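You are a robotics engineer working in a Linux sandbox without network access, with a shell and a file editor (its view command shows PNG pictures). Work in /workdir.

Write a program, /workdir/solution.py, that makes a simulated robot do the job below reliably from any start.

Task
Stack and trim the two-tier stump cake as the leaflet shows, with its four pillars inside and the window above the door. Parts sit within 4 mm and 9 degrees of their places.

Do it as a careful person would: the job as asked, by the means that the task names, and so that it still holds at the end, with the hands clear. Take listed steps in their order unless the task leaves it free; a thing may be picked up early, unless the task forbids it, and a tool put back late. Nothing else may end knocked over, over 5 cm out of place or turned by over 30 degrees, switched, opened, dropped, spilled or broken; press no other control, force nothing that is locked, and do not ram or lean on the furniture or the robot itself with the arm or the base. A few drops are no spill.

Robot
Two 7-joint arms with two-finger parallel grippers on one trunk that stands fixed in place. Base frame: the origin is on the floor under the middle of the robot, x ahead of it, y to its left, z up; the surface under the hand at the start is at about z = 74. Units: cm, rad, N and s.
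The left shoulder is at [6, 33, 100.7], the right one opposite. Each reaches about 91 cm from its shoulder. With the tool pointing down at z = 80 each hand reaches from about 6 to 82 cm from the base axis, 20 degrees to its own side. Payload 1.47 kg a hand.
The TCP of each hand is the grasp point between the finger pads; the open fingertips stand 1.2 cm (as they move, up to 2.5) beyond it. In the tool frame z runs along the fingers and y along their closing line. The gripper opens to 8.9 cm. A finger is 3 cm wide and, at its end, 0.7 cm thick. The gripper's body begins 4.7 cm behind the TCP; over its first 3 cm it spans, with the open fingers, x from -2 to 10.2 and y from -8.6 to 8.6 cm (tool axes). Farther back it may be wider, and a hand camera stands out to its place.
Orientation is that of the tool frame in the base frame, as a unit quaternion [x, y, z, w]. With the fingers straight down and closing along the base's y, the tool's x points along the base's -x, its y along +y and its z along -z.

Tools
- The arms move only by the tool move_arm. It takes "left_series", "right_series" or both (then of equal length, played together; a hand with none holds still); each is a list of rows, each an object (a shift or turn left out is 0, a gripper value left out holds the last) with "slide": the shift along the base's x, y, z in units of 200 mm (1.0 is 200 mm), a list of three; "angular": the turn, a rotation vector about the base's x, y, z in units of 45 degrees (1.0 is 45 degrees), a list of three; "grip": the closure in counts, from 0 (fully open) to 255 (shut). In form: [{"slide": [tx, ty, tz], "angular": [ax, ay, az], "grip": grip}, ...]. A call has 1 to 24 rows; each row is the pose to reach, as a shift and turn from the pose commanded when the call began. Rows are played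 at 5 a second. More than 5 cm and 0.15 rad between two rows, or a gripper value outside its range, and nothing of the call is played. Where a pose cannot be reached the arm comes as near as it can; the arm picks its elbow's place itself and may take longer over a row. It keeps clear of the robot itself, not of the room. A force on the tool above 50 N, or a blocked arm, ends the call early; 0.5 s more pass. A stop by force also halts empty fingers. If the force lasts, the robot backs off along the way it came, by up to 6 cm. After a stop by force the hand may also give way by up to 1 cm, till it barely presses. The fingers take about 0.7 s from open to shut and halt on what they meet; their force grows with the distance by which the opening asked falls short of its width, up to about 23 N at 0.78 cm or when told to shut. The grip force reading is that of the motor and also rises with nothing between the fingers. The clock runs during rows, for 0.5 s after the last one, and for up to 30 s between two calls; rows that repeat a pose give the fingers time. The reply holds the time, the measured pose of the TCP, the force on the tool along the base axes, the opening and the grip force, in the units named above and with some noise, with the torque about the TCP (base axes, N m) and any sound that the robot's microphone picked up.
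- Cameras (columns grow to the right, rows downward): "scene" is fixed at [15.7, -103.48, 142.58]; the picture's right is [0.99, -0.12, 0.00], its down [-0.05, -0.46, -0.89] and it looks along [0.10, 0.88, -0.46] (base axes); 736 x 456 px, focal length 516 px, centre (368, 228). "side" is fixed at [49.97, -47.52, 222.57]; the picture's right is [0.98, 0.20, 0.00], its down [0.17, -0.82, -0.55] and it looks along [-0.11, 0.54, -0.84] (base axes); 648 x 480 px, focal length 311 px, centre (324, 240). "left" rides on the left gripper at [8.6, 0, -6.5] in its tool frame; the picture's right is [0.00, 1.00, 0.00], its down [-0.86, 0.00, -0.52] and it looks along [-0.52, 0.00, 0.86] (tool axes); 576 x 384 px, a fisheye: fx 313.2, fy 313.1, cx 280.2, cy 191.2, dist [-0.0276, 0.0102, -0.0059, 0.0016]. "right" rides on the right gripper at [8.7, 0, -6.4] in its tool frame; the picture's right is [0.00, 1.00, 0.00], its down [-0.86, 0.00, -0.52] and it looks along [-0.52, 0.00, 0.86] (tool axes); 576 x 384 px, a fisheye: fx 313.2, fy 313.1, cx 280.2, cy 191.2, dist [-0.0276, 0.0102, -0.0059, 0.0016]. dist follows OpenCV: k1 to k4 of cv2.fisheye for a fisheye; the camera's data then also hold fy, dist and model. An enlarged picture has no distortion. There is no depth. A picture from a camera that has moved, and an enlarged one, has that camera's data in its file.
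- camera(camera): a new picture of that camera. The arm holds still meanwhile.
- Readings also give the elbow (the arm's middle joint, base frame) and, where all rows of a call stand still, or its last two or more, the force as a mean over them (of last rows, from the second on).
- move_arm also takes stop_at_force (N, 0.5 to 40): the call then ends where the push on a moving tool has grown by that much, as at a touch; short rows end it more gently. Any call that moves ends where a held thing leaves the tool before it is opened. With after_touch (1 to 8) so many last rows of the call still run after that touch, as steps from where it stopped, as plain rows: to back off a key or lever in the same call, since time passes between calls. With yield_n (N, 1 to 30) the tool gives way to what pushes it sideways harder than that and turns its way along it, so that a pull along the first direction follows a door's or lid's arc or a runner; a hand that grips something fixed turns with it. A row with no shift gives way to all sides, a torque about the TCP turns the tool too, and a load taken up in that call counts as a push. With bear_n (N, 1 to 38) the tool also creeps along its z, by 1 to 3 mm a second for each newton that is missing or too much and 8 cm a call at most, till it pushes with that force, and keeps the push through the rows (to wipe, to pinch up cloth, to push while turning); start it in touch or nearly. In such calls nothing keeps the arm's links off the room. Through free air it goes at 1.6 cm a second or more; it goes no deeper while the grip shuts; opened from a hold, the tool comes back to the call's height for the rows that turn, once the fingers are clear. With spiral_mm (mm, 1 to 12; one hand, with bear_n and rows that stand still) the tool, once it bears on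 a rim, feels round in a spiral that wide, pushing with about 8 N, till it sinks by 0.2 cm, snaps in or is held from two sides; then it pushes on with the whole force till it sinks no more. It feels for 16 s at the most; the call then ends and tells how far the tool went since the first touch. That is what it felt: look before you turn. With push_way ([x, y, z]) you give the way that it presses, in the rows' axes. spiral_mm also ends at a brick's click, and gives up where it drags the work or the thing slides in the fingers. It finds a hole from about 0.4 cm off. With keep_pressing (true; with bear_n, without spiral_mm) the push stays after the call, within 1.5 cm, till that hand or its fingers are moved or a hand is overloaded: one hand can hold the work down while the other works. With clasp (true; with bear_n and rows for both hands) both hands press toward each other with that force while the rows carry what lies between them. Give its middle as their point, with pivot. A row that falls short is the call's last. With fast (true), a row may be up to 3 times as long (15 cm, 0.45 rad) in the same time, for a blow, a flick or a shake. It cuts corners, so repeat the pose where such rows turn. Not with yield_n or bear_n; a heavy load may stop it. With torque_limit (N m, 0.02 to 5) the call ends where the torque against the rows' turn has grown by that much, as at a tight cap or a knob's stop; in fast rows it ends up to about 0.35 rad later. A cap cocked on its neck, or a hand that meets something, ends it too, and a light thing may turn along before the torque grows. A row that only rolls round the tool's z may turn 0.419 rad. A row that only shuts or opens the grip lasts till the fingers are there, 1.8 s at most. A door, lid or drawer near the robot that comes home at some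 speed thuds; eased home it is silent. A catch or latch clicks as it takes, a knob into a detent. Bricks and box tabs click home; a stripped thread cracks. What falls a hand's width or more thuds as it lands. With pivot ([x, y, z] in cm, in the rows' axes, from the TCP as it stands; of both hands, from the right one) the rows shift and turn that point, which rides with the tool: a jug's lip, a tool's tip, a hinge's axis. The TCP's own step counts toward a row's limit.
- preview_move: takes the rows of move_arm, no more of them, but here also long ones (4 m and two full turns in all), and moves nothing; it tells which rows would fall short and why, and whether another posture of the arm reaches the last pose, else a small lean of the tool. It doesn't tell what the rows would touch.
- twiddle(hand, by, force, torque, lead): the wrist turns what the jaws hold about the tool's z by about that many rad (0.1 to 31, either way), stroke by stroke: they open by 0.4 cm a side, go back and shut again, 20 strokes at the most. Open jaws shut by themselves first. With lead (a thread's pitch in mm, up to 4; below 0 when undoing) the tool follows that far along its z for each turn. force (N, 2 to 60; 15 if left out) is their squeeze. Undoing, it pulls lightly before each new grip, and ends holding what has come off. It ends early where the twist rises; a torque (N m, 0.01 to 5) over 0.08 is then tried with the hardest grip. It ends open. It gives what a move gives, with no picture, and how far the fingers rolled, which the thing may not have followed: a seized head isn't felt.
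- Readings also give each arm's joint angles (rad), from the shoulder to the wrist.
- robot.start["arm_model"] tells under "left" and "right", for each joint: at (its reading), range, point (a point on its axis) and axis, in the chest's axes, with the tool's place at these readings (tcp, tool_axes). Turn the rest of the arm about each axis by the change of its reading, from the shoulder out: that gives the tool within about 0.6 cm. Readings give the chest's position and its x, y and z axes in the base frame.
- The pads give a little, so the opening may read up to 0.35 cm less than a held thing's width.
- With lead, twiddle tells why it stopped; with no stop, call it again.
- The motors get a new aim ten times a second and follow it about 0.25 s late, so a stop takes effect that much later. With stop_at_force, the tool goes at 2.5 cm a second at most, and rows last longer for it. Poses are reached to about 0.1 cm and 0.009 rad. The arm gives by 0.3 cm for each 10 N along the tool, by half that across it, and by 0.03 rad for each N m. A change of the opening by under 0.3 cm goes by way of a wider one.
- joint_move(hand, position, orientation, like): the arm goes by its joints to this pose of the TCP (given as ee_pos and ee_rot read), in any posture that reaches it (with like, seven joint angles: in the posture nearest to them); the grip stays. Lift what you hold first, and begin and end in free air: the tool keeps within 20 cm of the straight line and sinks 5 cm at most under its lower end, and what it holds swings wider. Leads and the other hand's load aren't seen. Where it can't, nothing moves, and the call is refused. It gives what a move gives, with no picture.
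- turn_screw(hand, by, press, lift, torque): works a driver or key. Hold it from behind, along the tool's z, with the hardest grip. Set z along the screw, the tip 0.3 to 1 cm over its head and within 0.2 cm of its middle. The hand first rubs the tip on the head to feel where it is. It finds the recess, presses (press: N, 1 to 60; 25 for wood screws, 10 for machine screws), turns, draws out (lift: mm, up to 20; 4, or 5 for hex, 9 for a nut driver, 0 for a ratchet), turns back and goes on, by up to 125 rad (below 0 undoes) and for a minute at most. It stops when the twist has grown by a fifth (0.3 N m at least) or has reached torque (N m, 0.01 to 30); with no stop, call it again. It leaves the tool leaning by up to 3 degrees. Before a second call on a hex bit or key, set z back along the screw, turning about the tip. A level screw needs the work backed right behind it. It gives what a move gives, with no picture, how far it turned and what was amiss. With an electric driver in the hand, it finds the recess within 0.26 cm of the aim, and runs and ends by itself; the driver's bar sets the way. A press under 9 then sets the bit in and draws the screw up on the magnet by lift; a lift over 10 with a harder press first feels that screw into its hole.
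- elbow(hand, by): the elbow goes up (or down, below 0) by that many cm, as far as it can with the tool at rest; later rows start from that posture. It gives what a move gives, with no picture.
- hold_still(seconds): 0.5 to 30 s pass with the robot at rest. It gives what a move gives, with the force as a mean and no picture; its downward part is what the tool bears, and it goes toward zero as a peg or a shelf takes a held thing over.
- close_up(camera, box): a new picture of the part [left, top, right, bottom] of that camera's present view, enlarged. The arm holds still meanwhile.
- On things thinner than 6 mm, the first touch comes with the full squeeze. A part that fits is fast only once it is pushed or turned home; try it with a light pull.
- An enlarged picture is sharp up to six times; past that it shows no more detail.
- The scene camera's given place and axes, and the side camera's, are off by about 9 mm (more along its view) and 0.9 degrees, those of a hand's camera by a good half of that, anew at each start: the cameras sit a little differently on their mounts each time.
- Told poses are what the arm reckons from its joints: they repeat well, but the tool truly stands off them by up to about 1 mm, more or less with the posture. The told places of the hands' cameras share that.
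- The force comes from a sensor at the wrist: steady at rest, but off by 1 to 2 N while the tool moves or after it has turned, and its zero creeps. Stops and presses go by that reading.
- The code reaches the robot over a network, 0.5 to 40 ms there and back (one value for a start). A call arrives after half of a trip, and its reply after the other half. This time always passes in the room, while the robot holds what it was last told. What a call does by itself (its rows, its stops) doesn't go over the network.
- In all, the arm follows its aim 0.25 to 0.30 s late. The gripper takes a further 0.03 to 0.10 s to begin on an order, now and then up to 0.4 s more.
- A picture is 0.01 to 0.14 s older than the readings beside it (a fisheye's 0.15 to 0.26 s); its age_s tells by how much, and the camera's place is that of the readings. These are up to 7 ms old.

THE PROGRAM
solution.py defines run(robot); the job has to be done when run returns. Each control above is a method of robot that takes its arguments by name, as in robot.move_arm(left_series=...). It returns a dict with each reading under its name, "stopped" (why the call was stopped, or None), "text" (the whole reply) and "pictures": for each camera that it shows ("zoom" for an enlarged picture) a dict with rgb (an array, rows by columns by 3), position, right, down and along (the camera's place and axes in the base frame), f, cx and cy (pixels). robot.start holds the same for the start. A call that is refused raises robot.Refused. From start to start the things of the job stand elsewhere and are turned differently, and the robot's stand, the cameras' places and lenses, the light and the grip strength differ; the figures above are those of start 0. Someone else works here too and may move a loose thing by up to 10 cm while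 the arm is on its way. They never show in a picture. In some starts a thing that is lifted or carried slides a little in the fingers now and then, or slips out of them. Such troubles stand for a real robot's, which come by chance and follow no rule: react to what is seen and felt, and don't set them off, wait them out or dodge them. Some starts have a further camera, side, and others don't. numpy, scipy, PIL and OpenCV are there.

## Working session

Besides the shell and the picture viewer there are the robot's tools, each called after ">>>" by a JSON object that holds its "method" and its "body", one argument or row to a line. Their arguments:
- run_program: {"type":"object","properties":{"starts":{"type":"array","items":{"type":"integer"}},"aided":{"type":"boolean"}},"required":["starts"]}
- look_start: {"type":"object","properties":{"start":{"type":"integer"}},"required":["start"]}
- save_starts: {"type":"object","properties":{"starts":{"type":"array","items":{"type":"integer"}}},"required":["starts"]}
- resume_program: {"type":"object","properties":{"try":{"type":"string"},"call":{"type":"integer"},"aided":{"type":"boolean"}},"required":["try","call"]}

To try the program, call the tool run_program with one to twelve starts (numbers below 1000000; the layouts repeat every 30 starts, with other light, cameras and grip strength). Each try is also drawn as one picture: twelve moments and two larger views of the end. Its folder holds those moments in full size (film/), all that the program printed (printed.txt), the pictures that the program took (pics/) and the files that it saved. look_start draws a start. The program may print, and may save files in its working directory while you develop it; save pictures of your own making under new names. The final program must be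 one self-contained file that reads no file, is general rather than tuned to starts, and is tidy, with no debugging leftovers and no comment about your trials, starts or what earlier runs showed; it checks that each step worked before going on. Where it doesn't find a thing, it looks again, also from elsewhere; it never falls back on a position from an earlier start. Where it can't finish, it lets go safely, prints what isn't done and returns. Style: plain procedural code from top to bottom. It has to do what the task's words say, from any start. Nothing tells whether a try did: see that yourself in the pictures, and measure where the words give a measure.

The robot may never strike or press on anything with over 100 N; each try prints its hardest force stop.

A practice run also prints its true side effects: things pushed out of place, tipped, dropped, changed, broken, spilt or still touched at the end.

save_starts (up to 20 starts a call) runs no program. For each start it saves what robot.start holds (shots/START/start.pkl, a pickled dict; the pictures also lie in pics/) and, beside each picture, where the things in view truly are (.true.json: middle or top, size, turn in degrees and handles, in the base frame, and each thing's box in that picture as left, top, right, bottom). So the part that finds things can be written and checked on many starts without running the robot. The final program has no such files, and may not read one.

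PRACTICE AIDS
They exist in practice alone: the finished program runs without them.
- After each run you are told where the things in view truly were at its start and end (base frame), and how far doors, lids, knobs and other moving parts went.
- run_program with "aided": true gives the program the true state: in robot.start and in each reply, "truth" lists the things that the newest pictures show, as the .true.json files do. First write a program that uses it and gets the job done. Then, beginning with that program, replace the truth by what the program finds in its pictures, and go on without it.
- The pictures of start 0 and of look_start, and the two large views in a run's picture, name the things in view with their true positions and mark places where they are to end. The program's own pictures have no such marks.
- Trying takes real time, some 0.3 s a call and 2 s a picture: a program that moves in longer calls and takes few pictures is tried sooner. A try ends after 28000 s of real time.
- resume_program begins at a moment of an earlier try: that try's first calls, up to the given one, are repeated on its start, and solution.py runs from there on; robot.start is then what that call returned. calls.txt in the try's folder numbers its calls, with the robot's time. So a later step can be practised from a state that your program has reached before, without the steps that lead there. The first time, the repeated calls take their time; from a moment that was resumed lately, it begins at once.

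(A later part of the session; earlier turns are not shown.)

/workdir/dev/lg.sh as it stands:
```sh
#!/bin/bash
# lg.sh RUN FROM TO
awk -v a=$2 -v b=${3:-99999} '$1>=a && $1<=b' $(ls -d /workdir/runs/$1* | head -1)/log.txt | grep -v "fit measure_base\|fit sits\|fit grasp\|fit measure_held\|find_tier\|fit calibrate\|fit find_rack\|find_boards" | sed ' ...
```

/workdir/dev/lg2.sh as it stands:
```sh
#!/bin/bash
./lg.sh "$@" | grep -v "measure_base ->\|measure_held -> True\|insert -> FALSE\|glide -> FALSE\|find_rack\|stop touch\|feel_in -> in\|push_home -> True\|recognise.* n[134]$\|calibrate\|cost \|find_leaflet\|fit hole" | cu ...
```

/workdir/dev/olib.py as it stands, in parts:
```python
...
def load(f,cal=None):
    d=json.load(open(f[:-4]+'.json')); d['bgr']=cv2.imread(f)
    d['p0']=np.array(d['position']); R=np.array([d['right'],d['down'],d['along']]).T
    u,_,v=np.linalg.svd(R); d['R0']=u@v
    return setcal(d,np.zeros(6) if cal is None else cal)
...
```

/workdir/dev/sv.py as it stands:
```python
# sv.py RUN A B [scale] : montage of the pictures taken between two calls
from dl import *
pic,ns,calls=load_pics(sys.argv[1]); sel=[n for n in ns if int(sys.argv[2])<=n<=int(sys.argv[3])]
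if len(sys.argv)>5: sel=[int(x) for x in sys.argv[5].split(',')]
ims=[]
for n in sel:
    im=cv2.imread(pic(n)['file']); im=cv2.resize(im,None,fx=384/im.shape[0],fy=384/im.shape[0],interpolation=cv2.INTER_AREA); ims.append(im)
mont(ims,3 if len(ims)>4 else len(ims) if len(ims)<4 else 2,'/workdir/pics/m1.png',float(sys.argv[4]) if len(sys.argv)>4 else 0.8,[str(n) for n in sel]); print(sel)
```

View /workdir/pics/m1.png

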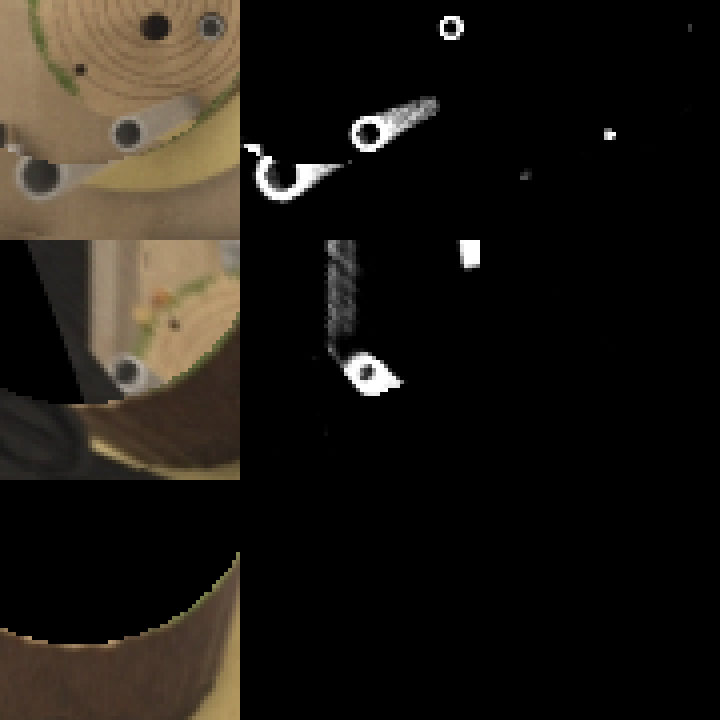

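```bash
cd /workdir/dev; sed -i 's/| cut -c1-150/| grep -v "REFUSED joint\\|swing ->\\|REFUSED move_arm row 1\\|sits -> home\\|grasp -> True\\|SOUND heard: thud$" | sed "s#final True ##; s#final False#RELAY#; s# put .*##" | cut -c1-120/' lg2.sh; ./lg2.sh 017_start5 95 | grep -v "recognise -> \(fung\|toad\|door\).* 0\.[0-5]. n[256]" | head -130
```

```text
 105 162 INJECTED drop pillar [56.51, 21.0, 91.74] h-138.9 t3.4
 105 162 free_move -> FAILED left to [50.38, 12.05, 104.35] h-30.0 t175.0 from [57.14, 21.01, 101.73] h-4.0 t176.6
 109 167 take_stock 
 133 200 recognise -> door [37.89, 42.45, 75.94] h37.2 t44.8 0.75 n2
 142 226 fit measure_upright [-0.22, -0.01, 0.02, 0.3, -0.1, 2.4] sup 0.81
 142 226 plan_for -> left fam0 c3.5 w3.0 pick [56.92, 21.14, 85.21] h-117.6 t179.7
 187 291 feel_in -> FAILED
 201 314 fit_part === pillar
 201 314 plan_for -> left fam0 c1.7 w3.0 pick [62.81, 35.16, 84.5] h39.3 t180.0
 226 353 fit_part === pillar
 226 353 plan_for -> left fam0 c1.7 w3.0 pick [62.29, 29.99, 84.5] h24.3 t180.0
 239 374 INJECTED drop pillar [55.41, 17.93, 89.27] h-129.5 t3.4
 239 374 free_move -> FAILED left to [50.39, 12.05, 104.34] h-30.0 t175.0 from [55.9, 17.65, 99.31] h-9.7 t176.9
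 244 381 take_stock 
 265 408 recognise -> fungus [61.53, -30.08, 74.39] h-77.6 t5.1 0.74 n2
 265 408 recognise -> toadstool [48.43, 55.92, 74.58] h44.0 t73.3 0.67 n2
 273 432 inspect -> FALSE
 291 456 inspect -> FALSE
 301 470 recognise -> pillar [64.01, -14.42, 76.44] h10.5 t88.2 0.24 n2
 304 474 inspect -> FALSE
 304 474 take_stock 
 327 504 recognise -> door [37.92, 42.41, 75.99] h36.9 t44.9 0.69 n2
 327 504 recognise -> pillar [62.83, -10.76, 80.07] h-164.1 t94.0 0.19 n2
 336 532 recognise -> pillar [65.24, -12.8, 79.62] h-171.1 t104.4 0.21 n2
 339 536 inspect -> FALSE
 346 546 recognise -> pillar [66.14, -18.16, 78.95] h-149.5 t95.0 0.35 n2
 348 550 inspect -> FALSE
 357 562 recognise -> pillar [62.48, -17.64, 75.58] h-18.3 t85.6 0.06 n2
 359 566 inspect -> FALSE
 359 566 take_stock 
 380 594 recognise -> door [37.84, 42.47, 75.8] h36.9 t43.8 0.74 n2
 380 594 recognise -> toadstool [44.68, 36.85, 75.37] h73.2 t72.0 0.69 n2
 380 594 recognise -> pillar [58.8, -18.76, 81.71] h86.9 t100.5 0.12 n2
 386 616 fit measure_upright [-0.19, -0.02, 0.03, 0.0, -0.0, -0.7] sup 0.87
 386 616 plan_for -> left fam0 c1.7 w3.0 pick [55.56, 17.78, 94.22] h14.3 t179.9
 410 654 fit_part === tier
 420 667 fit measure_upright [-0.01, -0.05, 0.0, 0.2, 0.0, -1.0] sup 0.98
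 420 667 plan_for -> right fam1 c0.4 w8.9 pick [59.11, -17.17, 82.1] h159.0 t179.8
 446 710 fit_part === door
 456 723 recognise -> door [37.94, 42.43, 75.88] h37.4 t42.8 0.95 n2
 456 723 plan_for -> left fam2 c4.6 w5.0 pick [38.52, 41.68, 77.85] h-52.6 t147.2
 469 745 INJECTED drop door [48.7, 29.33, 90.91] h-27.7 t30.0
 469 745 free_move -> FAILED left to [50.46, 11.16, 97.76] h180.0 t175.0 from [47.71, 28.19, 92.47] h-121.3 t158.8
 474 752 take_stock 
 497 781 recognise -> toadstool [48.47, 55.87, 74.63] h42.9 t73.3 0.62 n2
 507 809 recognise -> door [52.56, 31.89, 75.68] h-32.5 t90.0 0.86 n2
 507 809 plan_for -> NONE
 507 809 drag_clear [52.56, 31.89, 75.68] h-32.5 t90.0
 514 831 drag_clear -> [51.65, 37.06, 75.68] h-32.5 t90.0
 522 841 recognise -> door [51.77, 32.27, 75.75] h-33.8 t91.2 0.83 n2
 522 841 plan_for -> NONE
 522 841 drag_clear [51.77, 32.27, 75.75] h-33.8 t91.2
 529 862 drag_clear -> [51.41, 30.2, 75.75] h-33.8 t91.2
 538 873 plan_for -> NONE
 538 873 drag_clear [50.59, 32.55, 75.64] h-58.5 t91.0
 545 895 drag_clear -> [50.59, 37.8, 75.64] h-58.5 t91.0
 553 904 recognise -> door [52.24, 34.01, 75.79] h-142.9 t95.2 0.83 n2
 553 904 plan_for -> NONE
 553 904 drag_clear [52.24, 34.01, 75.79] h-142.9 t95.2
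 560 924 drag_clear -> [50.44, 38.94, 75.79] h-142.9 t95.2
 565 929 recognise -> door [52.0, 36.03, 75.75] h-108.3 t94.3 0.90 n2
 565 929 plan_for -> NONE
 565 929 drag_clear [52.0, 36.03, 75.75] h-108.3 t94.3
 572 951 drag_clear -> [50.2, 40.96, 75.75] h-108.3 t94.3
 577 955 recognise -> door [51.62, 38.65, 75.79] h-106.3 t94.1 0.86 n2
 577 955 plan_for -> NONE
 577 955 drag_clear [51.62, 38.65, 75.79] h-106.3 t94.1
 584 976 drag_clear -> [50.05, 41.38, 75.79] h-106.3 t94.1
 589 982 recognise -> door [49.81, 42.03, 75.73] h-138.9 t94.5 0.77 n2
 589 982 plan_for -> NONE
 589 982 drag_clear [49.81, 42.03, 75.73] h-138.9 t94.5
 595 1001 drag_clear -> [50.53, 44.01, 75.73] h-138.9 t94.5
 600 1006 recognise -> door [50.67, 44.3, 75.84] h-118.0 t94.3 0.92 n2
 600 1006 plan_for -> NONE
 600 1006 drag_clear [50.67, 44.3, 75.84] h-118.0 t94.3
 607 1027 drag_clear -> [49.95, 42.33, 75.84] h-118.0 t94.3
 613 1034 recognise -> door [49.99, 44.15, 75.64] h-10.8 t90.2 0.85 n2
 613 1034 plan_for -> NONE
 613 1034 drag_clear [49.99, 44.15, 75.64] h-10.8 t90.2
 620 1056 drag_clear -> [49.62, 42.09, 75.64] h-10.8 t90.2
 625 1061 recognise -> door [50.47, 44.26, 75.76] h-103.3 t94.0 0.91 n2
 625 1061 plan_for -> NONE
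 625 1061 drag_clear [50.47, 44.26, 75.76] h-103.3 t94.0
 631 1081 drag_clear -> [48.87, 42.91, 75.76] h-103.3 t94.0
 636 1086 recognise -> door [50.0, 44.18, 75.72] h-10.1 t89.7 0.90 n2
 636 1086 plan_for -> NONE
 636 1086 drag_clear [50.0, 44.18, 75.72] h-10.1 t89.7
 636 1086 drag_clear -> [50.0, 44.18, 75.72] h-10.1 t89.7
 642 1098 recognise -> door [50.0, 44.21, 75.68] h-12.0 t90.2 0.91 n2
 642 1098 plan_for -> NONE
 642 1098 drag_clear [50.0, 44.21, 75.68] h-12.0 t90.2
 649 1119 drag_clear -> [48.4, 42.86, 75.68] h-12.0 t90.2
 654 1124 recognise -> door [50.08, 44.46, 75.84] h-122.1 t94.2 0.94 n2
 654 1124 plan_for -> NONE
 654 1124 drag_clear [50.08, 44.46, 75.84] h-122.1 t94.2
 654 1124 drag_clear -> [50.08, 44.46, 75.84] h-122.1 t94.2
 660 1137 recognise -> door [50.11, 44.44, 75.73] h-95.9 t93.7 0.88 n2
 660 1137 plan_for -> NONE
 660 1137 drag_clear [50.11, 44.44, 75.73] h-95.9 t93.7
 660 1137 drag_clear -> [50.11, 44.44, 75.73] h-95.9 t93.7
 665 1148 recognise -> door [50.15, 44.45, 75.75] h-94.1 t93.5 0.91 n2
 665 1148 plan_for -> NONE
 665 1148 drag_clear [50.15, 44.45, 75.75] h-94.1 t93.5
 665 1148 drag_clear -> [50.15, 44.45, 75.75] h-94.1 t93.5
 665 1148 fit_part -> FAILED
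 665 1148 fit_part === fungus
 674 1164 recognise -> fungus [61.57, -30.04, 74.54] h-77.5 t0.0 0.96 n2
 674 1164 plan_for -> right fam0 c3.3 w6.0 pick [59.75, -30.44, 76.54] h-167.5 t176.0
 701 1213 fit_part === fungus
 708 1222 recognise -> fungus [35.34, -6.97, 74.9] h99.6 t16.8 0.98 n2
 708 1222 plan_for -> left fam0 c3.0 w6.0 pick [36.52, -6.61, 77.34] h10.5 t167.1
 726 1255 INJECTED drop fungus [47.24, 8.08, 94.31] h17.0 t8.5
 726 1255 free_move -> FAILED left to [48.65, 14.28, 97.79] h-120.0 t175.0 from [47.47, 6.29, 96.42] h-72.4 t171.0
 731 1263 take_stock 
 753 1290 recognise -> fungus [47.4, 8.18, 85.07] h16.7 t6.0 0.69 n2
 753 1290 recognise -> toadstool [48.35, 55.96, 74.57] h44.4 t73.3 0.66 n2
 767 1320 recognise -> fungus [47.36, 8.18, 84.95] h17.0 t6.6 0.98 n2
 767 1320 plan_for -> NONE
 767 1320 drag_clear [47.36, 8.18, 84.95] h17.0 t6.6
 774 1355 drag_clear -> [44.4, 7.11, 84.95] h17.0 t6.6
 785 1369 recognise -> fungus [34.43, -21.5, 75.1] h177.1 t12.0 0.98 n2
 785 1369 plan_for -> NONE
 785 1369 drag_clear [34.43, -21.5, 75.1] h177.1 t12.0
 791 1403 drag_clear -> [31.47, -22.58, 75.1] h177.1 t12.0
 803 1419 recognise -> fungus [47.3, 8.16, 84.92] h17.7 t5.6 0.98 n2
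 803 1419 plan_for -> NONE
 803 1419 drag_clear [47.3, 8.16, 84.92] h17.7 t5.6
 803 1419 go_to_best -> FAILED
 803 1419 drag_clear -> [47.3, 8.16, 84.92] h17.7 t5.6
 820 1465 recognise -> fungus [32.19, -22.21, 74.62] h176.4 t0.1 0.96 n2
```

```bash
cd /workdir/dev; F='recognise -> .* 0\.[0-7]. n[256]\|free_move -> FAILED left to .* from .* 10[0-9]\.'; ./lg2.sh 017_start5 820 | grep -v "$F" | grep -v "drag_clear \[" | head -64; echo =====8; ./lg2.sh 017_start8 95 | grep -v "$F" | grep -v "drag_clear \[" | head -110
```

```text
 820 1465 recognise -> fungus [32.19, -22.21, 74.62] h176.4 t0.1 0.96 n2
 820 1465 plan_for -> left fam66 c4.7 w5.5 pick [32.31, -20.35, 76.82] h86.4 t176.1
 850 1517 fit_part === fungus
 855 1522 recognise -> fungus [47.25, 8.11, 85.06] h17.9 t6.5 0.96 n2
 855 1522 plan_for -> left fam132 c6.9 RELAY w2.6 pick [46.48, 9.7, 87.23] h-71.9 t173.5
 865 1539 grasp -> False open 2.60 gf 0.2 at [47.33, 8.11, 85.07] h17.8 t6.5 ERR [-0.05, -0.22, 0.01] yaw 18/18 tilt 7/6
 875 1550 recognise -> fungus [47.12, 8.02, 84.96] h18.1 t5.7 0.92 n2
 875 1550 plan_for -> right fam133 c6.0 RELAY w2.6 pick [46.37, 9.64, 87.11] h108.1 t174.3
 885 1573 set_down [52.78, -9.42, 74.5] h45.0 t0.0
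 903 1600 recognise -> fungus [52.72, -9.26, 74.58] h45.6 t0.3 0.97 n2
 903 1600 plan_for -> right fam0 c1.9 w6.0 pick [54.06, -10.56, 76.58] h-44.4 t175.9
 932 1652 fit_part === toadstool
 943 1666 recognise -> toadstool [48.45, 55.91, 74.7] h44.6 t73.2 0.86 n2
 943 1666 plan_for -> left fam96 c4.2 w4.4 pick [45.97, 53.46, 76.96] h44.6 t134.8
 956 1692 INJECTED drop toadstool [58.42, 53.31, 90.77] h118.2 t82.1
 956 1692 free_move -> FAILED left to [46.81, 7.54, 97.79] h90.0 t175.0 from [56.19, 50.17, 92.46] h77.5 t125.3
 961 1700 take_stock 
 990 1741 recognise -> toadstool [44.75, 36.85, 75.48] h72.8 t72.6 0.88 n2
 990 1741 plan_for -> left fam0 c3.5 w4.4 pick [43.81, 33.81, 77.91] h72.8 t145.4
1015 1782 fit_part === toadstool
1022 1792 recognise -> toadstool [59.34, 57.48, 74.63] h27.0 t72.3 0.91 n2
1022 1792 plan_for -> left fam96 c3.5 w4.4 pick [56.26, 55.92, 76.95] h27.0 t135.7
1035 1814 INJECTED drop toadstool [62.91, 50.76, 81.88] h-7.8 t68.5
1035 1814 free_move -> FAILED left to [46.39, 10.96, 98.3] h-150.0 t158.0 from [59.8, 49.86, 84.45] h4.3 t139.4
1041 1827 take_stock 
1072 1872 recognise -> toadstool [67.28, 55.75, 74.77] h-62.3 t73.4 0.83 n2
1072 1872 plan_for -> left fam0 c2.6 w4.4 pick [65.78, 58.61, 77.15] h-62.3 t144.6
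1096 1914 fit_part === candle
1096 1914 plan_for -> left fam0 c0.0 w2.1 pick [57.86, 41.3, 81.93] h54.3 t180.0
1112 1939 INJECTED drop candle [53.87, 18.56, 93.14] h-134.3 t3.7
1117 1945 take_stock 
1147 1988 fit measure_upright [0.05, -0.24, -0.08, 0.1, 0.1, 0.7] sup 0.88
1147 1988 plan_for -> left fam0 c0.0 w2.1 pick [54.02, 18.54, 91.59] h75.7 t179.9
1172 2028 fit_part === candle
1172 2028 plan_for -> left fam0 c0.6 w2.1 pick [57.42, 37.27, 81.93] h54.3 t180.0
1186 2049 INJECTED drop candle [57.36, 32.79, 88.33] h-95.8 t1.8
1186 2049 free_move -> FAILED left to [50.02, 3.86, 101.2] h60.0 t165.0 from [57.44, 32.57, 95.76] h54.5 t178.4
1191 2057 take_stock 
1221 2101 fit measure_upright [0.54, -0.39, -0.13, -3.6, -3.3, -1.2] sup 0.91
1221 2101 plan_for -> NONE
1227 2116 drag_clear -> [57.09, 33.21, 74.32] h-1.1 t4.9
1227 2116 plan_for -> NONE
1232 2122 fit measure_upright [-0.07, -0.05, -0.06, -0.3, 0.5, -1.2] sup 0.89
1232 2122 plan_for -> NONE
1238 2139 drag_clear -> [57.02, 33.16, 74.26] h-2.3 t4.8
1238 2139 plan_for -> NONE
1243 2146 fit measure_upright [0.0, 0.07, -0.02, 0.4, 0.1, -1.1] sup 0.96
1243 2146 plan_for -> NONE
1250 2166 drag_clear -> [53.08, 31.79, 74.24] h-3.4 t4.4
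1250 2166 plan_for -> left fam0 c0.6 w2.1 pick [57.0, 33.32, 81.93] h23.9 t180.0
1282 2214 fit_part === candle
1288 2221 fit measure_upright [0.09, -0.11, -0.97, -2.8, -1.9, -0.2] sup 0.14
1288 2221 measure_upright -> FALSE
1293 2226 recognise -> candle [53.11, 27.61, 74.36] h-54.8 t89.7 0.86 n2
1293 2226 plan_for -> left fam72 c10.2 w1.9 pick [49.62, 32.55, 76.91] h-54.8 t135.3
1307 2249 INJECTED drop candle [53.78, 25.58, 93.68] h-48.7 t89.0
1307 2249 free_move -> FAILED left to [53.96, 12.53, 110.99] h-90.0 t175.0 from [50.68, 30.82, 96.36] h-59.0 t135.7
1312 2257 take_stock 
1342 2300 recognise -> candle [53.97, 28.95, 74.41] h-63.8 t89.5 0.83 n2
1342 2300 plan_for -> left fam72 c10.2 w1.9 pick [51.31, 34.36, 76.98] h-63.8 t135.5
=====8
 95 147 fit_part === pillar
 95 147 plan_for -> left fam0 c1.8 w3.0 pick [67.61, 36.99, 84.53] h-131.7 t180.0
 108 169 INJECTED drop pillar [60.95, 15.18, 92.13] h-12.4 t3.2
 112 174 take_stock 
 149 241 recognise -> pillar [51.06, 17.46, 74.79] h-29.0 t89.9 0.94 n2
 149 241 plan_for -> right fam72 c10.2 w2.8 pick [43.52, 21.63, 76.89] h-29.0 t135.1
 177 299 fit_part === pillar
 177 299 plan_for -> left fam0 c2.1 w3.0 pick [67.92, 31.79, 84.53] h-131.4 t180.0
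 207 348 fit_part === pillar
 207 348 plan_for -> left fam0 c1.7 w3.0 pick [68.24, 26.6, 84.53] h-146.4 t180.0
 230 386 fit_part === tier
 240 400 fit measure_upright [-0.18, 0.13, 0.02, 0.4, -0.5, -3.4] sup 0.73
 240 400 plan_for -> right fam1 c1.0 w8.9 pick [61.58, -19.71, 82.14] h156.6 t179.3
 265 440 fit_part === door
 275 454 recognise -> door [45.27, 41.26, 76.61] h79.8 t0.6 0.87 n2
 275 454 plan_for -> left fam2 c3.3 w5.0 pick [47.26, 40.91, 77.44] h-10.2 t170.6
 288 476 INJECTED drop door [56.61, 28.17, 91.75] h-3.1 t7.1
 288 476 free_move -> FAILED left to [56.89, 6.88, 97.79] h180.0 t175.0 from [56.57, 26.23, 92.84] h-93.1 t176.5
 293 484 take_stock 
 325 543 recognise -> door [56.3, 26.77, 76.67] h-3.0 t0.6 0.90 n2
 325 543 plan_for -> left fam31 c4.0 RELAY w2.1 pick [56.24, 26.33, 80.15] h-3.0 t179.4
 335 559 set_down [49.82, 43.98, 76.7] h0.0 t0.0
 346 576 plan_for -> left fam2 c3.0 w5.0 pick [49.9, 41.96, 77.38] h-88.9 t169.6
 376 622 push_home -> False end [0.04, -1.82, 0.04, -0.2, 0.2, 0.3]
 389 637 push_home -> False end [0.03, -1.77, 0.21, -0.0, 0.2, -0.1]
 402 652 push_home -> False end [-0.03, -1.74, -0.04, 0.0, 0.0, 0.2]
 415 668 push_home -> False end [0.19, -1.65, 0.12, 0.1, 0.3, 0.0]
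 428 684 push_home -> False end [-0.25, -1.63, 0.05, -0.2, -0.0, 0.0]
 441 700 push_home -> False end [0.22, -1.54, 0.32, 0.3, -0.0, 0.0]
 455 716 push_home -> False end [-0.19, -2.01, 0.31, -0.2, -0.0, 0.3]
 468 732 push_home -> False end [0.22, -1.98, -0.01, -0.2, 0.1, 0.0]
 470 734 feel_in -> FAILED
 478 746 feel_in -> FAILED
 479 746 set_down [49.89, 44.17, 76.59] h1.4 t0.3
 492 769 plan_for -> left fam0 c5.4 w5.0 pick [49.94, 41.69, 77.37] h-88.1 t163.7
 517 810 fit_part === fungus
 528 824 recognise -> fungus [50.16, -34.52, 75.29] h-140.5 t0.8 0.97 n2
 528 824 plan_for -> right fam44 c3.6 w6.0 pick [48.99, -33.11, 77.51] h129.5 t176.8
 554 875 fit_part === fungus
 561 883 recognise -> fungus [43.18, -12.14, 75.36] h172.9 t0.4 0.98 n2
 561 883 plan_for -> left fam0 c3.4 w6.0 pick [43.42, -10.29, 77.35] h82.9 t175.8
 579 914 INJECTED drop fungus [43.87, -11.26, 82.42] h160.6 t0.6
 579 914 free_move -> FAILED left to [55.15, 10.02, 97.82] h-120.0 t175.0 from [44.49, -9.51, 84.48] h70.7 t176.6
 585 928 take_stock 
 619 984 recognise -> fungus [43.91, -10.96, 75.63] h161.7 t21.8 0.98 n2
 619 984 plan_for -> left fam3 c5.2 w6.0 pick [44.45, -8.8, 77.01] h70.2 t165.6
 649 1034 fit_part === fungus
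 660 1048 recognise -> fungus [39.09, -25.79, 74.6] h-29.5 t0.5 0.94 n2
 660 1048 plan_for -> right fam1 c2.5 w6.0 pick [38.25, -27.28, 76.48] h-119.5 t179.5
 684 1091 fit_part === toadstool
 696 1106 recognise -> toadstool [41.47, 26.54, 75.25] h-39.0 t83.0 0.82 n2
 696 1106 plan_for -> right fam192 c5.6 w4.4 pick [39.19, 27.8, 77.26] h-43.4 t162.3
 715 1138 INJECTED drop toadstool [47.75, 17.82, 87.32] h-69.5 t66.7
 715 1138 free_move -> FAILED right to [53.02, 6.5, 98.3] h-120.0 t158.0 from [46.65, 19.47, 90.0] h-74.7 t165.1
 720 1144 take_stock 
 746 1184 recognise -> toadstool [49.45, 26.19, 75.53] h-30.3 t73.2 0.87 n2
 746 1184 plan_for -> left fam192 c5.6 w4.4 pick [47.59, 27.29, 78.01] h-30.3 t179.8
 770 1226 fit_part === toadstool
 776 1234 recognise -> toadstool [41.17, 25.67, 74.7] h141.7 t73.2 0.90 n2
 776 1234 plan_for -> right fam192 c6.3 w4.4 pick [42.6, 23.96, 77.12] h146.0 t165.6
 794 1261 INJECTED drop toadstool [45.46, 20.51, 87.86] h151.1 t64.4
 794 1261 free_move -> FAILED right to [52.79, 6.88, 98.3] h180.0 t158.0 from [46.84, 19.37, 90.65] h158.8 t164.3
 799 1269 take_stock 
 827 1310 recognise -> toadstool [56.41, 23.07, 74.75] h69.2 t73.5 0.85 n2
 827 1310 plan_for -> left fam336 c5.3 RELAY w2.5 pick [55.75, 22.87, 76.99] h73.6 t165.6
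 837 1328 set_down [39.82, 19.86, 74.81] h47.5 t73.0
 850 1347 recognise -> toadstool [39.66, 19.82, 74.73] h85.5 t73.5 0.87 n2
 850 1347 plan_for -> left fam0 c2.6 w4.4 pick [39.41, 16.61, 77.12] h85.5 t144.5
 874 1391 fit_part === candle
 874 1391 plan_for -> left fam0 c0.0 w2.1 pick [62.02, 37.19, 81.96] h-116.4 t180.0
 890 1414 INJECTED drop candle [65.5, 24.12, 90.94] h-102.1 t2.4
 890 1414 free_move -> FAILED left to [63.96, 8.56, 103.35] h-150.0 t175.0 from [65.29, 23.98, 98.42] h-132.5 t177.4
 895 1420 take_stock 
 925 1461 fit measure_upright [-0.08, 0.4, -0.09, -0.2, 0.2, -0.0] sup 1.00
 925 1461 plan_for -> NONE
 925 1461 drag_clear -> [62.13, 33.0, 74.39] h-0.0 t0.3
 925 1461 plan_for -> NONE
 925 1461 plan_for -> left fam0 c0.0 w2.1 pick [62.49, 29.08, 81.96] h-116.2 t180.0
 949 1501 fit_part === candle
 955 1508 fit measure_upright [0.04, -0.02, 0.07, 0.0, -0.1, 1.1] sup 1.00
 955 1508 plan_for -> NONE
 955 1508 drag_clear -> [62.18, 32.98, 74.46] h1.0 t0.2
 955 1508 plan_for -> NONE
 960 1517 fit measure_upright [0.04, 0.04, -0.03, 0.2, -0.2, 0.6] sup 1.00
 960 1517 plan_for -> NONE
 960 1517 drag_clear -> [62.22, 33.03, 74.43] h1.6 t0.2
 960 1517 plan_for -> NONE
 965 1526 fit measure_upright [-0.01, -0.01, -0.11, -0.2, 0.1, 0.2] sup 1.00
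 965 1526 plan_for -> NONE
 965 1526 drag_clear -> [62.21, 33.01, 74.32] h1.8 t0.2
 965 1526 plan_for -> NONE
 970 1536 fit measure_upright [0.0, 0.02, 0.08, 0.3, -0.1, 0.1] sup 1.00
 970 1536 plan_for -> NONE
 970 1536 drag_clear -> [62.21, 33.03, 74.4] h1.8 t0.3
 970 1536 plan_for -> NONE
 975 1545 fit measure_upright [-0.01, -0.02, -0.02, -0.2, 0.2, 0.0] sup 0.98
 975 1545 plan_for -> NONE
 975 1545 drag_clear -> [62.21, 33.01, 74.38] h1.9 t0.1
 975 1545 plan_for -> NONE
 980 1554 fit measure_upright [-0.01, 0.01, 0.01, 0.1, -0.1, 0.1] sup 1.00
 980 1554 plan_for -> NONE
 980 1554 drag_clear -> [62.2, 33.02, 74.39] h2.0 t0.2
 980 1554 plan_for -> NONE
 985 1563 fit measure_upright [-0.01, -0.02, 0.06, 0.0, 0.1, 0.2] sup 1.00
 985 1563 plan_for -> NONE
 985 1563 drag_clear -> [62.19, 33.01, 74.45] h2.1 t0.1
 985 1563 plan_for -> NONE
 990 1573 fit measure_upright [-0.1, 0.05, -0.23, 0.2, 0.7, -0.1] sup 0.99
 990 1573 plan_for -> NONE
 990 1573 drag_clear -> [62.09, 33.06, 74.22] h2.1 t0.6
```

```bash
cd /workdir/dev; awk '$1>=325 && $1<=392 || $1>=492 && $1<=517' ../runs/017_start8/log.txt | sed 's/  */ /g' | cut -c1-150; python3 sv.py 017_start8 0 0 0.8 266,270,280,320,332,343,360,363,375,510,517 2>&1 | tail -1; python3 - <<'EOF'
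import pickle
c,s=pickle.load(open('/workdir/runs/017_start8/calls.pkl','rb'))
print([k+1 for k,x in enumerate(c) if x[0] in('close_up',) and 260<k<520])
EOF
```

```text
 325 543 recognise -> door [56.3, 26.77, 76.67] h-3.0 t0.6 0.90 n2
 325 543 plan_for -> left fam31 c4.0 final False w2.1 pick [56.24, 26.33, 80.15] h-3.0 t179.4 put [49.82, 43.52, 80.17] h-0.0 t180.0
 329 549 fit grasp+ [-0.01, 0.01, -0.0, 0.0, 0.2, -0.0] sup 0.99
 333 556 grasp -> True open 0.88 gf 27.1 at [56.29, 26.78, 76.67] h-3.1 t0.5 ERR [-0.01, -0.02, -0.03] yaw -3/-3 tilt 0/0
 335 559 set_down [49.82, 43.98, 76.7] h0.0 t0.0
 337 562 fit measure_held [-0.02, -0.04, -0.01, 0.2, -0.1, 1.1] sup 0.90
 337 562 measure_held -> True ERR [-0.04, -0.06, -0.01] yaw -1/0 tilt 0/1
 339 567 stop touch 2.5 [49.88, 43.53, 80.11] F [0.2, -0.1, 0.1]
 346 576 recognise -> door [49.86, 43.99, 76.59] h1.1 t0.4 0.74 n2
 346 576 plan_for -> left fam2 c3.0 final True w5.0 pick [49.9, 41.96, 77.38] h-88.9 t169.6 put [47.42, 6.91, 78.8] h178.8 t170.0
 351 586 fit grasp+ [0.03, 0.18, 0.0, -0.1, -0.0, 0.3] sup 0.98
 355 593 grasp -> True open 3.36 gf 17.2 at [49.89, 44.17, 76.59] h1.4 t0.3 ERR [-0.01, 0.17, -0.11] yaw 1/1 tilt 0/0
 360 602 fit measure_base [-0.02, 0.04, 0.01, -0.0, 0.0, 0.0] sup 1.00
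 360 602 measure_base -> True ERR [-0.11, -0.02, 0.0] yaw -91/-91 tilt 0/0
 364 608 fit measure_held [-0.03, 0.01, -0.03, 0.0, -0.0, -0.1] sup 0.52
 364 608 fit measure_held+ [0.01, -0.0, 0.68, -0.0, 6.0, 0.0] sup 0.89
 364 608 measure_held -> True ERR [0.41, -0.07, -0.28] yaw -91/-91 tilt 6/2
 367 613 feel_in -> in at [-0.0, -2.12, -0.01, 0.4, -0.0, 0.1]
 368 614 stop touch 4 [45.26, 6.96, 79.37] F [-0.5, -0.1, -0.4]
 370 616 stop touch 4 [45.25, 6.94, 79.35] F [0.0, -0.3, -0.3]
 372 618 stop touch 4 [45.3, 7.06, 79.52] F [-0.4, 0.3, -0.3]
 374 620 stop touch 4 [45.3, 6.92, 79.36] F [-0.7, 0.7, 0.7]
 376 622 stop touch 4 [45.31, 6.92, 79.48] F [-0.8, -0.1, -0.5]
 376 622 push_home -> False end [0.04, -1.82, 0.04, -0.2, 0.2, 0.3]
 378 624 fit measure_held [-0.04, -0.0, -0.02, 0.0, -0.2, -0.0] sup 0.85
 378 624 measure_held -> True ERR [0.5, -0.08, -0.25] yaw -91/-91 tilt 0/10
 380 628 feel_in -> in at [-0.01, -2.22, 0.14, 0.1, 0.3, -0.2]
 381 629 stop touch 4 [45.29, 6.93, 79.51] F [-0.7, -0.1, -0.4]
 383 631 stop touch 4 [45.29, 6.99, 79.5] F [-0.8, -0.2, -0.4]
 385 633 stop touch 4 [45.33, 6.95, 79.65] F [-0.2, 0.1, -0.3]
 387 635 stop touch 4 [45.33, 6.96, 79.42] F [-0.5, -0.2, 0.1]
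 389 637 stop touch 4 [45.33, 6.94, 79.61] F [-0.4, -0.1, -0.2]
 389 637 push_home -> False end [0.03, -1.77, 0.21, -0.0, 0.2, -0.1]
 391 639 fit measure_held [0.02, 0.01, 0.02, -0.0, -0.0, -0.1] sup 0.78
 391 639 fit measure_held+ [0.0, 0.01, 0.18, 0.0, -3.1, 0.0] sup 0.91
 391 639 measure_held -> True ERR [0.56, -0.1, -0.3] yaw -91/-91 tilt 3/11
 492 769 recognise -> door [49.86, 43.92, 76.55] h2.0 t1.3 0.74 n2
 492 769 plan_for -> left fam0 c5.4 final True w5.0 pick [49.94, 41.69, 77.37] h-88.1 t163.7 put [47.3, 6.9, 78.87] h178.8 t165.0
 496 775 fit grasp+ [-0.01, 0.17, 0.02, -0.3, -0.1, -0.1] sup 0.98
 500 783 grasp -> True open 3.36 gf 17.5 at [49.85, 44.09, 76.57] h1.9 t1.0 ERR [-0.05, 0.19, -0.13] yaw 2/2 tilt 1/0
 505 792 fit measure_base [-0.02, -0.02, 0.01, -0.0, 0.0, -0.0] sup 1.00
 505 792 measure_base -> True ERR [-0.12, -0.02, 0.01] yaw -91/-91 tilt 0/0
 509 797 fit measure_held [-0.05, -0.1, -0.11, -0.0, -0.2, 0.1] sup 0.86
 509 797 measure_held -> True ERR [0.28, -0.11, -0.06] yaw -92/-90 tilt 0/0
 512 802 feel_in -> in at [-0.06, -2.24, -0.01, -0.1, 0.0, 0.1]
 514 807 stop touch 3 [47.33, 6.93, 78.69] F [1.6, -0.7, -4.9]
 514 807 push_home -> True end [0.05, 0.11, -0.08, 0.1, -0.1, -0.5]
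 517 810 fit sits+ [-0.12, 0.01, -0.07, 0.0, -1.2, 0.4] sup 1.00
 517 810 sits -> home [-0.01, -0.12, -0.06, 1.2, 0.1, 0.4] ERR [-0.04, -0.02, 0.04] yaw -91/-91 tilt 1/0
 517 810 fit_part === fungus
KeyError: 266
[265, 272, 275, 279, 291, 322, 325, 329, 337, 343, 346, 351, 360, 364, 378, 391, 404, 417, 430, 443, 457, 470, 475, 478, 483, 489, 492, 496, 505, 509, 517]
```

```bash
cd /workdir/dev; python3 sv.py 017_start8 0 0 1.0 279,325,329,337,346,351,364,509,517
```

```text
[279, 325, 329, 337, 346, 351, 364, 509, 517]
```

View /workdir/pics/m1.png

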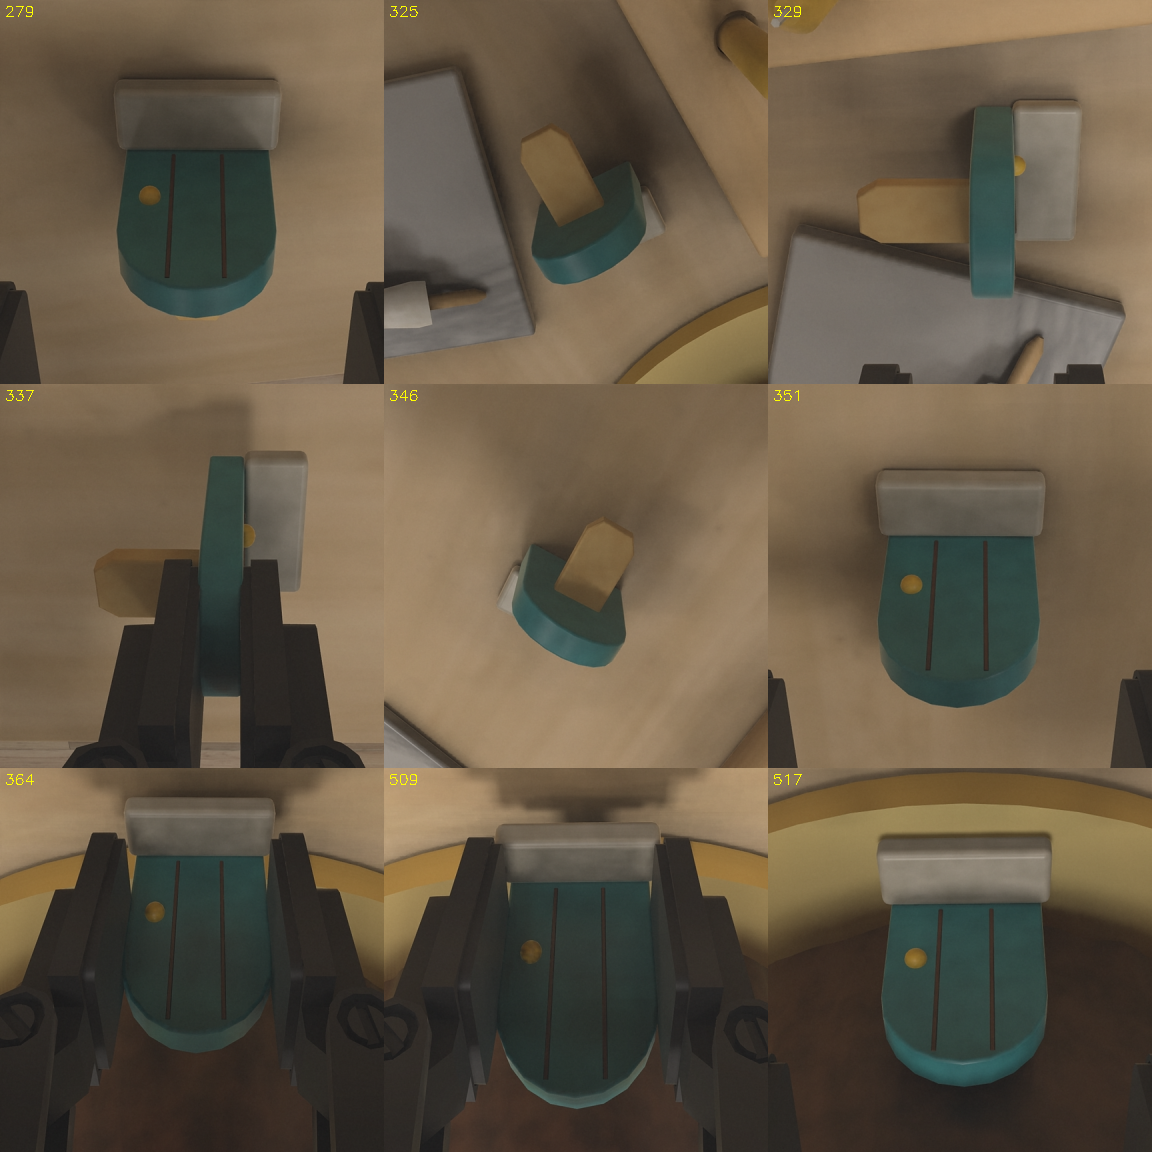

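```bash
cd /workdir/dev; F='recognise -> .* 0\.[0-7]. n[256]\|free_move -> FAILED left to .* from .* \(10\|9\)[0-9]\.'; ./lg2.sh 017_start9 95 | grep -v "$F" | grep -v "drag_clear \[" | awk '{k=$3$4$5; if (k==p) c++; else c=0; p=k; print}' | head -150 | cut -c1-110
```

```text
 106 168 INJECTED drop pillar [65.05, 29.65, 90.42] h-94.8 t2.3
 111 175 take_stock 
 143 230 fit measure_upright [-0.1, -0.17, 0.05, -0.0, -0.1, -1.6] sup 0.88
 143 230 plan_for -> left fam0 c1.7 w3.0 pick [64.75, 29.44, 84.08] h-151.6 t179.9
 167 273 fit_part === pillar
 167 273 plan_for -> left fam0 c1.7 w3.0 pick [64.24, 40.66, 84.53] h-130.9 t180.0
 196 325 fit_part === pillar
 196 325 plan_for -> left fam0 c1.7 w3.0 pick [64.61, 35.47, 84.53] h-145.9 t180.0
 210 351 INJECTED drop pillar [63.28, 25.6, 86.17] h-51.3 t2.2
 215 359 take_stock 
 245 414 fit measure_upright [-0.07, -0.08, 0.05, 0.0, -0.1, -2.0] sup 0.91
 245 414 plan_for -> left fam0 c1.7 w3.0 pick [63.38, 25.51, 84.08] h-2.0 t179.9
 269 454 fit_part === tier
 279 468 fit measure_upright [-0.01, 0.08, 0.07, 0.3, -0.1, 1.0] sup 0.82
 279 468 plan_for -> right fam3 c2.2 w8.9 pick [58.7, -21.1, 82.2] h-146.5 t179.7
 305 518 fit_part === door
 316 534 recognise -> door [39.79, 16.0, 76.77] h-175.8 t0.3 0.91 n2
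 316 534 plan_for -> right fam2 c3.0 w5.0 pick [39.64, 18.02, 77.56] h94.2 t169.7
 334 566 INJECTED drop door [50.07, 13.07, 91.6] h-123.8 t5.3
 334 566 free_move -> FAILED right to [52.88, 10.62, 98.41] h180.0 t158.0 from [48.32, 14.22, 92.35] h145.2 t1
 339 573 take_stock 
 372 623 recognise -> door [46.95, 17.47, 76.18] h-130.6 t126.3 0.97 n2
 372 623 plan_for -> NONE
 379 645 drag_clear -> [46.04, 22.64, 76.18] h-130.6 t126.3
 394 666 plan_for -> NONE
 401 689 drag_clear -> [45.6, 23.66, 75.76] h139.1 t101.3
 406 695 recognise -> door [46.87, 21.9, 75.84] h-151.4 t94.1 0.93 n2
 406 695 plan_for -> NONE
 413 717 drag_clear -> [45.82, 23.72, 75.84] h-151.4 t94.1
 418 723 recognise -> door [46.25, 22.5, 75.77] h121.1 t90.1 0.91 n2
 418 723 plan_for -> NONE
 425 744 drag_clear -> [44.64, 23.85, 75.77] h121.1 t90.1
 430 750 recognise -> door [44.65, 23.8, 75.7] h125.2 t90.8 0.83 n2
 430 750 plan_for -> NONE
 430 750 drag_clear -> [44.65, 23.8, 75.7] h125.2 t90.8
 435 761 recognise -> door [44.66, 23.78, 75.76] h125.1 t90.7 0.82 n2
 435 761 plan_for -> NONE
 435 761 drag_clear -> [44.66, 23.78, 75.76] h125.1 t90.7
 440 772 recognise -> door [44.67, 23.78, 75.79] h125.3 t90.8 0.83 n2
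 440 772 plan_for -> NONE
 440 772 drag_clear -> [44.67, 23.78, 75.79] h125.3 t90.8
 445 784 recognise -> door [44.65, 23.81, 75.74] h124.9 t90.7 0.83 n2
 445 784 plan_for -> NONE
 445 784 drag_clear -> [44.65, 23.81, 75.74] h124.9 t90.7
 450 795 recognise -> door [44.65, 23.77, 75.75] h125.4 t90.9 0.83 n2
 450 795 plan_for -> NONE
 450 795 drag_clear -> [44.65, 23.77, 75.75] h125.4 t90.9
 455 806 recognise -> door [44.66, 23.8, 75.79] h125.1 t90.8 0.83 n2
 455 806 plan_for -> NONE
 455 806 drag_clear -> [44.66, 23.8, 75.79] h125.1 t90.8
 460 817 recognise -> door [44.66, 23.79, 75.79] h125.1 t90.7 0.85 n2
 460 817 plan_for -> NONE
 460 817 drag_clear -> [44.66, 23.79, 75.79] h125.1 t90.7
 465 828 recognise -> door [44.64, 23.8, 75.76] h124.7 t90.7 0.83 n2
 465 828 plan_for -> NONE
 465 828 drag_clear -> [44.64, 23.8, 75.76] h124.7 t90.7
 470 839 recognise -> door [44.65, 23.79, 75.74] h125.1 t90.8 0.84 n2
 470 839 plan_for -> NONE
 470 839 drag_clear -> [44.65, 23.79, 75.74] h125.1 t90.8
 475 850 recognise -> door [44.66, 23.79, 75.74] h125.3 t90.8 0.83 n2
 475 850 plan_for -> NONE
 475 850 drag_clear -> [44.66, 23.79, 75.74] h125.3 t90.8
 480 861 recognise -> door [44.64, 23.78, 75.71] h125.2 t90.8 0.85 n2
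 480 861 plan_for -> NONE
 480 861 drag_clear -> [44.64, 23.78, 75.71] h125.2 t90.8
 480 861 fit_part -> FAILED
 480 861 fit_part === fungus
 490 882 recognise -> fungus [57.41, -36.91, 74.57] h177.6 t0.7 0.97 n2
 490 882 plan_for -> right fam0 c1.7 w6.0 pick [57.51, -35.04, 76.56] h87.6 t175.7
 515 935 fit_part === fungus
 523 944 recognise -> fungus [46.32, -38.11, 74.6] h-41.2 t0.7 0.98 n2
 523 944 plan_for -> right fam1 c3.8 w6.0 pick [45.2, -39.41, 76.48] h-131.2 t179.3
 536 967 INJECTED drop fungus [58.32, -15.34, 88.62] h-35.7 t10.7
 536 967 free_move -> FAILED right to [53.2, 10.13, 98.44] h-120.0 t158.0 from [57.0, -16.93, 90.25] h-125.3 t
 541 975 take_stock 
 573 1022 recognise -> fungus [39.02, 5.01, 74.59] h-87.7 t0.1 0.98 n2
 573 1022 plan_for -> left fam0 c2.2 w6.0 pick [37.16, 4.94, 76.59] h-177.7 t176.0
 603 1071 fit_part === fungus
 603 1071 take_stock 
 636 1124 inspect -> FALSE
 636 1124 take_stock 
 668 1171 inspect -> FALSE
 668 1171 take_stock 
 689 1200 locate -> FALSE
 689 1200 fit_part -> FAILED
 689 1200 fit_part === toadstool
 698 1216 recognise -> toadstool [69.43, 27.53, 74.78] h-175.5 t73.1 0.88 n2
 698 1216 plan_for -> left fam192 c6.1 w4.4 pick [71.63, 27.25, 77.21] h-171.2 t165.7
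 712 1241 INJECTED drop toadstool [67.05, 21.64, 87.76] h175.9 t66.5
 717 1248 take_stock 
 748 1295 recognise -> toadstool [75.9, 42.91, 74.8] h-18.1 t73.7 0.87 n2
 748 1295 plan_for -> left fam48 c3.2 w4.4 pick [73.16, 43.8, 77.28] h-18.1 t156.3
 772 1337 fit_part === toadstool
 782 1352 plan_for -> NONE
 782 1352 drag_clear -> [73.04, 23.18, 72.76] h90.4 t10.3
 790 1378 plan_for -> NONE
 790 1378 drag_clear -> [72.62, 23.33, 72.65] h143.7 t0.9
 798 1404 plan_for -> NONE
 798 1404 drag_clear -> [72.62, 23.43, 72.71] h49.2 t1.9
 806 1430 plan_for -> NONE
 806 1430 drag_clear -> [72.62, 23.19, 72.66] h97.0 t3.8
 814 1457 plan_for -> NONE
 814 1457 drag_clear -> [72.67, 23.41, 72.73] h-175.3 t2.4
 822 1483 plan_for -> NONE
 822 1483 drag_clear -> [72.65, 23.33, 72.67] h11.8 t1.5
 830 1509 plan_for -> NONE
 830 1509 drag_clear -> [72.63, 23.46, 72.72] h50.2 t2.8
 838 1535 plan_for -> NONE
 838 1535 drag_clear -> [72.61, 23.31, 72.75] h99.1 t3.5
 846 1561 plan_for -> NONE
 846 1561 drag_clear -> [72.72, 23.28, 72.72] h50.1 t2.4
 854 1587 plan_for -> NONE
 854 1587 drag_clear -> [72.64, 23.37, 72.64] h-175.0 t0.8
 862 1613 plan_for -> NONE
 862 1613 drag_clear -> [72.63, 23.43, 72.7] h-176.0 t2.1
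 870 1639 plan_for -> NONE
 870 1639 drag_clear -> [72.82, 23.09, 72.75] h144.9 t7.4
 878 1666 plan_for -> NONE
 878 1666 drag_clear -> [72.64, 23.43, 72.72] h138.5 t2.2
 886 1692 plan_for -> NONE
 886 1692 drag_clear -> [72.68, 23.37, 72.67] h152.1 t1.6
 894 1719 plan_for -> NONE
 894 1719 drag_clear -> [72.63, 23.45, 72.75] h50.8 t2.5
 902 1746 plan_for -> NONE
 902 1746 drag_clear -> [72.62, 23.31, 72.68] h103.0 t1.0
 902 1746 fit_part -> FAILED
 902 1746 fit_part === candle
 902 1746 plan_for -> left fam0 c0.0 w2.1 pick [58.26, 45.79, 81.96] h-115.8 t180.0
 917 1784 INJECTED drop candle [59.49, 43.72, 87.16] h-88.2 t0.2
 922 1792 take_stock 
 954 1838 fit measure_upright [-0.48, -0.05, 0.09, 0.8, 0.5, -1.3] sup 0.72
 954 1838 plan_for -> left fam0 c2.0 w2.1 pick [59.44, 43.65, 84.35] h58.7 t179.1
 979 1879 fit_part === candle
 979 1879 plan_for -> left fam0 c0.2 w2.1 pick [58.55, 41.81, 81.96] h-115.5 t180.0
 995 1903 INJECTED drop candle [63.57, 20.37, 93.89] h-89.4 t3.6
1000 1909 take_stock 
1032 1955 recognise -> candle [63.97, 20.78, 75.95] h57.9 t102.1 0.96 n2
1032 1955 plan_for -> left fam96 c10.6 w1.9 pick [66.48, 26.04, 77.27] h-132.0 t135.5
1059 2005 fit_part === candle
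1059 2005 plan_for -> left fam0 c0.5 w2.1 pick [58.84, 37.85, 81.96] h-145.5 t180.0
1073 2028 INJECTED drop candle [62.33, 31.03, 86.57] h-63.1 t1.8
1078 2036 take_stock 
1108 2078 recognise -> candle [62.66, 26.36, 74.2] h-86.3 t58.9 0.97 n2
1108 2078 plan_for -> left fam72 c10.3 w1.9 pick [62.41, 30.24, 79.49] h-86.3 t166.1
```

```bash
cd /workdir/dev; python3 - <<'EOF'
import pickle
c,s=pickle.load(open('/workdir/runs/017_start9/calls.pkl','rb'))
print([k+1 for k,x in enumerate(c) if x[0] in('close_up','camera') and (360<k<375 or 540<k<565 or 772<k<792)])
for n in (372,545,548,551,782):
  for k in range(n,n+4):
    t=c[k-1][2].get('truth') if isinstance(c[k-1][2],dict) else None
    if t and c[k-1][0] in('close_up','camera'):
        t=t['things'] if isinstance(t,dict) else t
        print(k,[(x['name'][9:],x['centre'],x['tilt']) for x in t if 'marzipan' in x['name']])
EOF
```

```text
[364, 372, 544, 547, 550, 556, 558, 561, 565, 775, 778, 782, 784, 787, 790, 792]
372 [('toadstool', [70.3, 27.4, 75.0], 73), ('toadstool', [75.0, 43.0, 75.0], 73), ('shelf fungus', [46.1, -38.3, 74.7], 0), ('shelf fungus', [38.8, 4.9, 74.7], 0), ('shelf fungus', [57.3, -36.9, 74.7], 0), ('fairy door', [46.9, 17.3, 76.3], 126)]
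547 [('toadstool', [70.3, 27.4, 75.0], 73), ('toadstool', [75.0, 43.0, 75.0], 73), ('shelf fungus', [55.7, -11.3, 74.7], 180), ('shelf fungus', [38.8, 4.9, 74.7], 0), ('shelf fungus', [54.5, 1.5, 78.2], 3), ('fairy door', [44.7, 23.7, 75.8], 90)]
550 [('toadstool', [70.3, 27.4, 75.0], 73), ('toadstool', [75.0, 43.0, 75.0], 73), ('shelf fungus', [55.7, -11.3, 74.7], 180), ('shelf fungus', [38.8, 4.9, 74.7], 0), ('shelf fungus', [54.5, 1.5, 78.2], 3), ('fairy door', [44.7, 23.7, 75.8], 90)]
782 [('toadstool', [72.0, 22.9, 76.8], 158), ('toadstool', [54.0, 15.6, 85.1], 0), ('shelf fungus', [55.7, -11.3, 74.7], 180), ('shelf fungus', [51.6, 3.9, 81.0], 3), ('shelf fungus', [54.5, 1.5, 78.2], 3), ('fairy door', [44.7, 23.7, 75.8], 90)]
784 [('toadstool', [72.0, 22.9, 76.8], 158), ('toadstool', [54.0, 15.6, 85.1], 0), ('shelf fungus', [55.7, -11.3, 74.7], 180), ('shelf fungus', [51.6, 3.9, 81.0], 3), ('shelf fungus', [54.5, 1.5, 78.2], 3), ('fairy door', [44.7, 23.7, 75.8], 90)]
```

```bash
cd /workdir/dev; python3 sv.py 017_start9 0 0 1.0 547,556,558,775,778,782,372,406,430
```

```text
[547, 556, 558, 775, 778, 782, 372, 406, 430]
```

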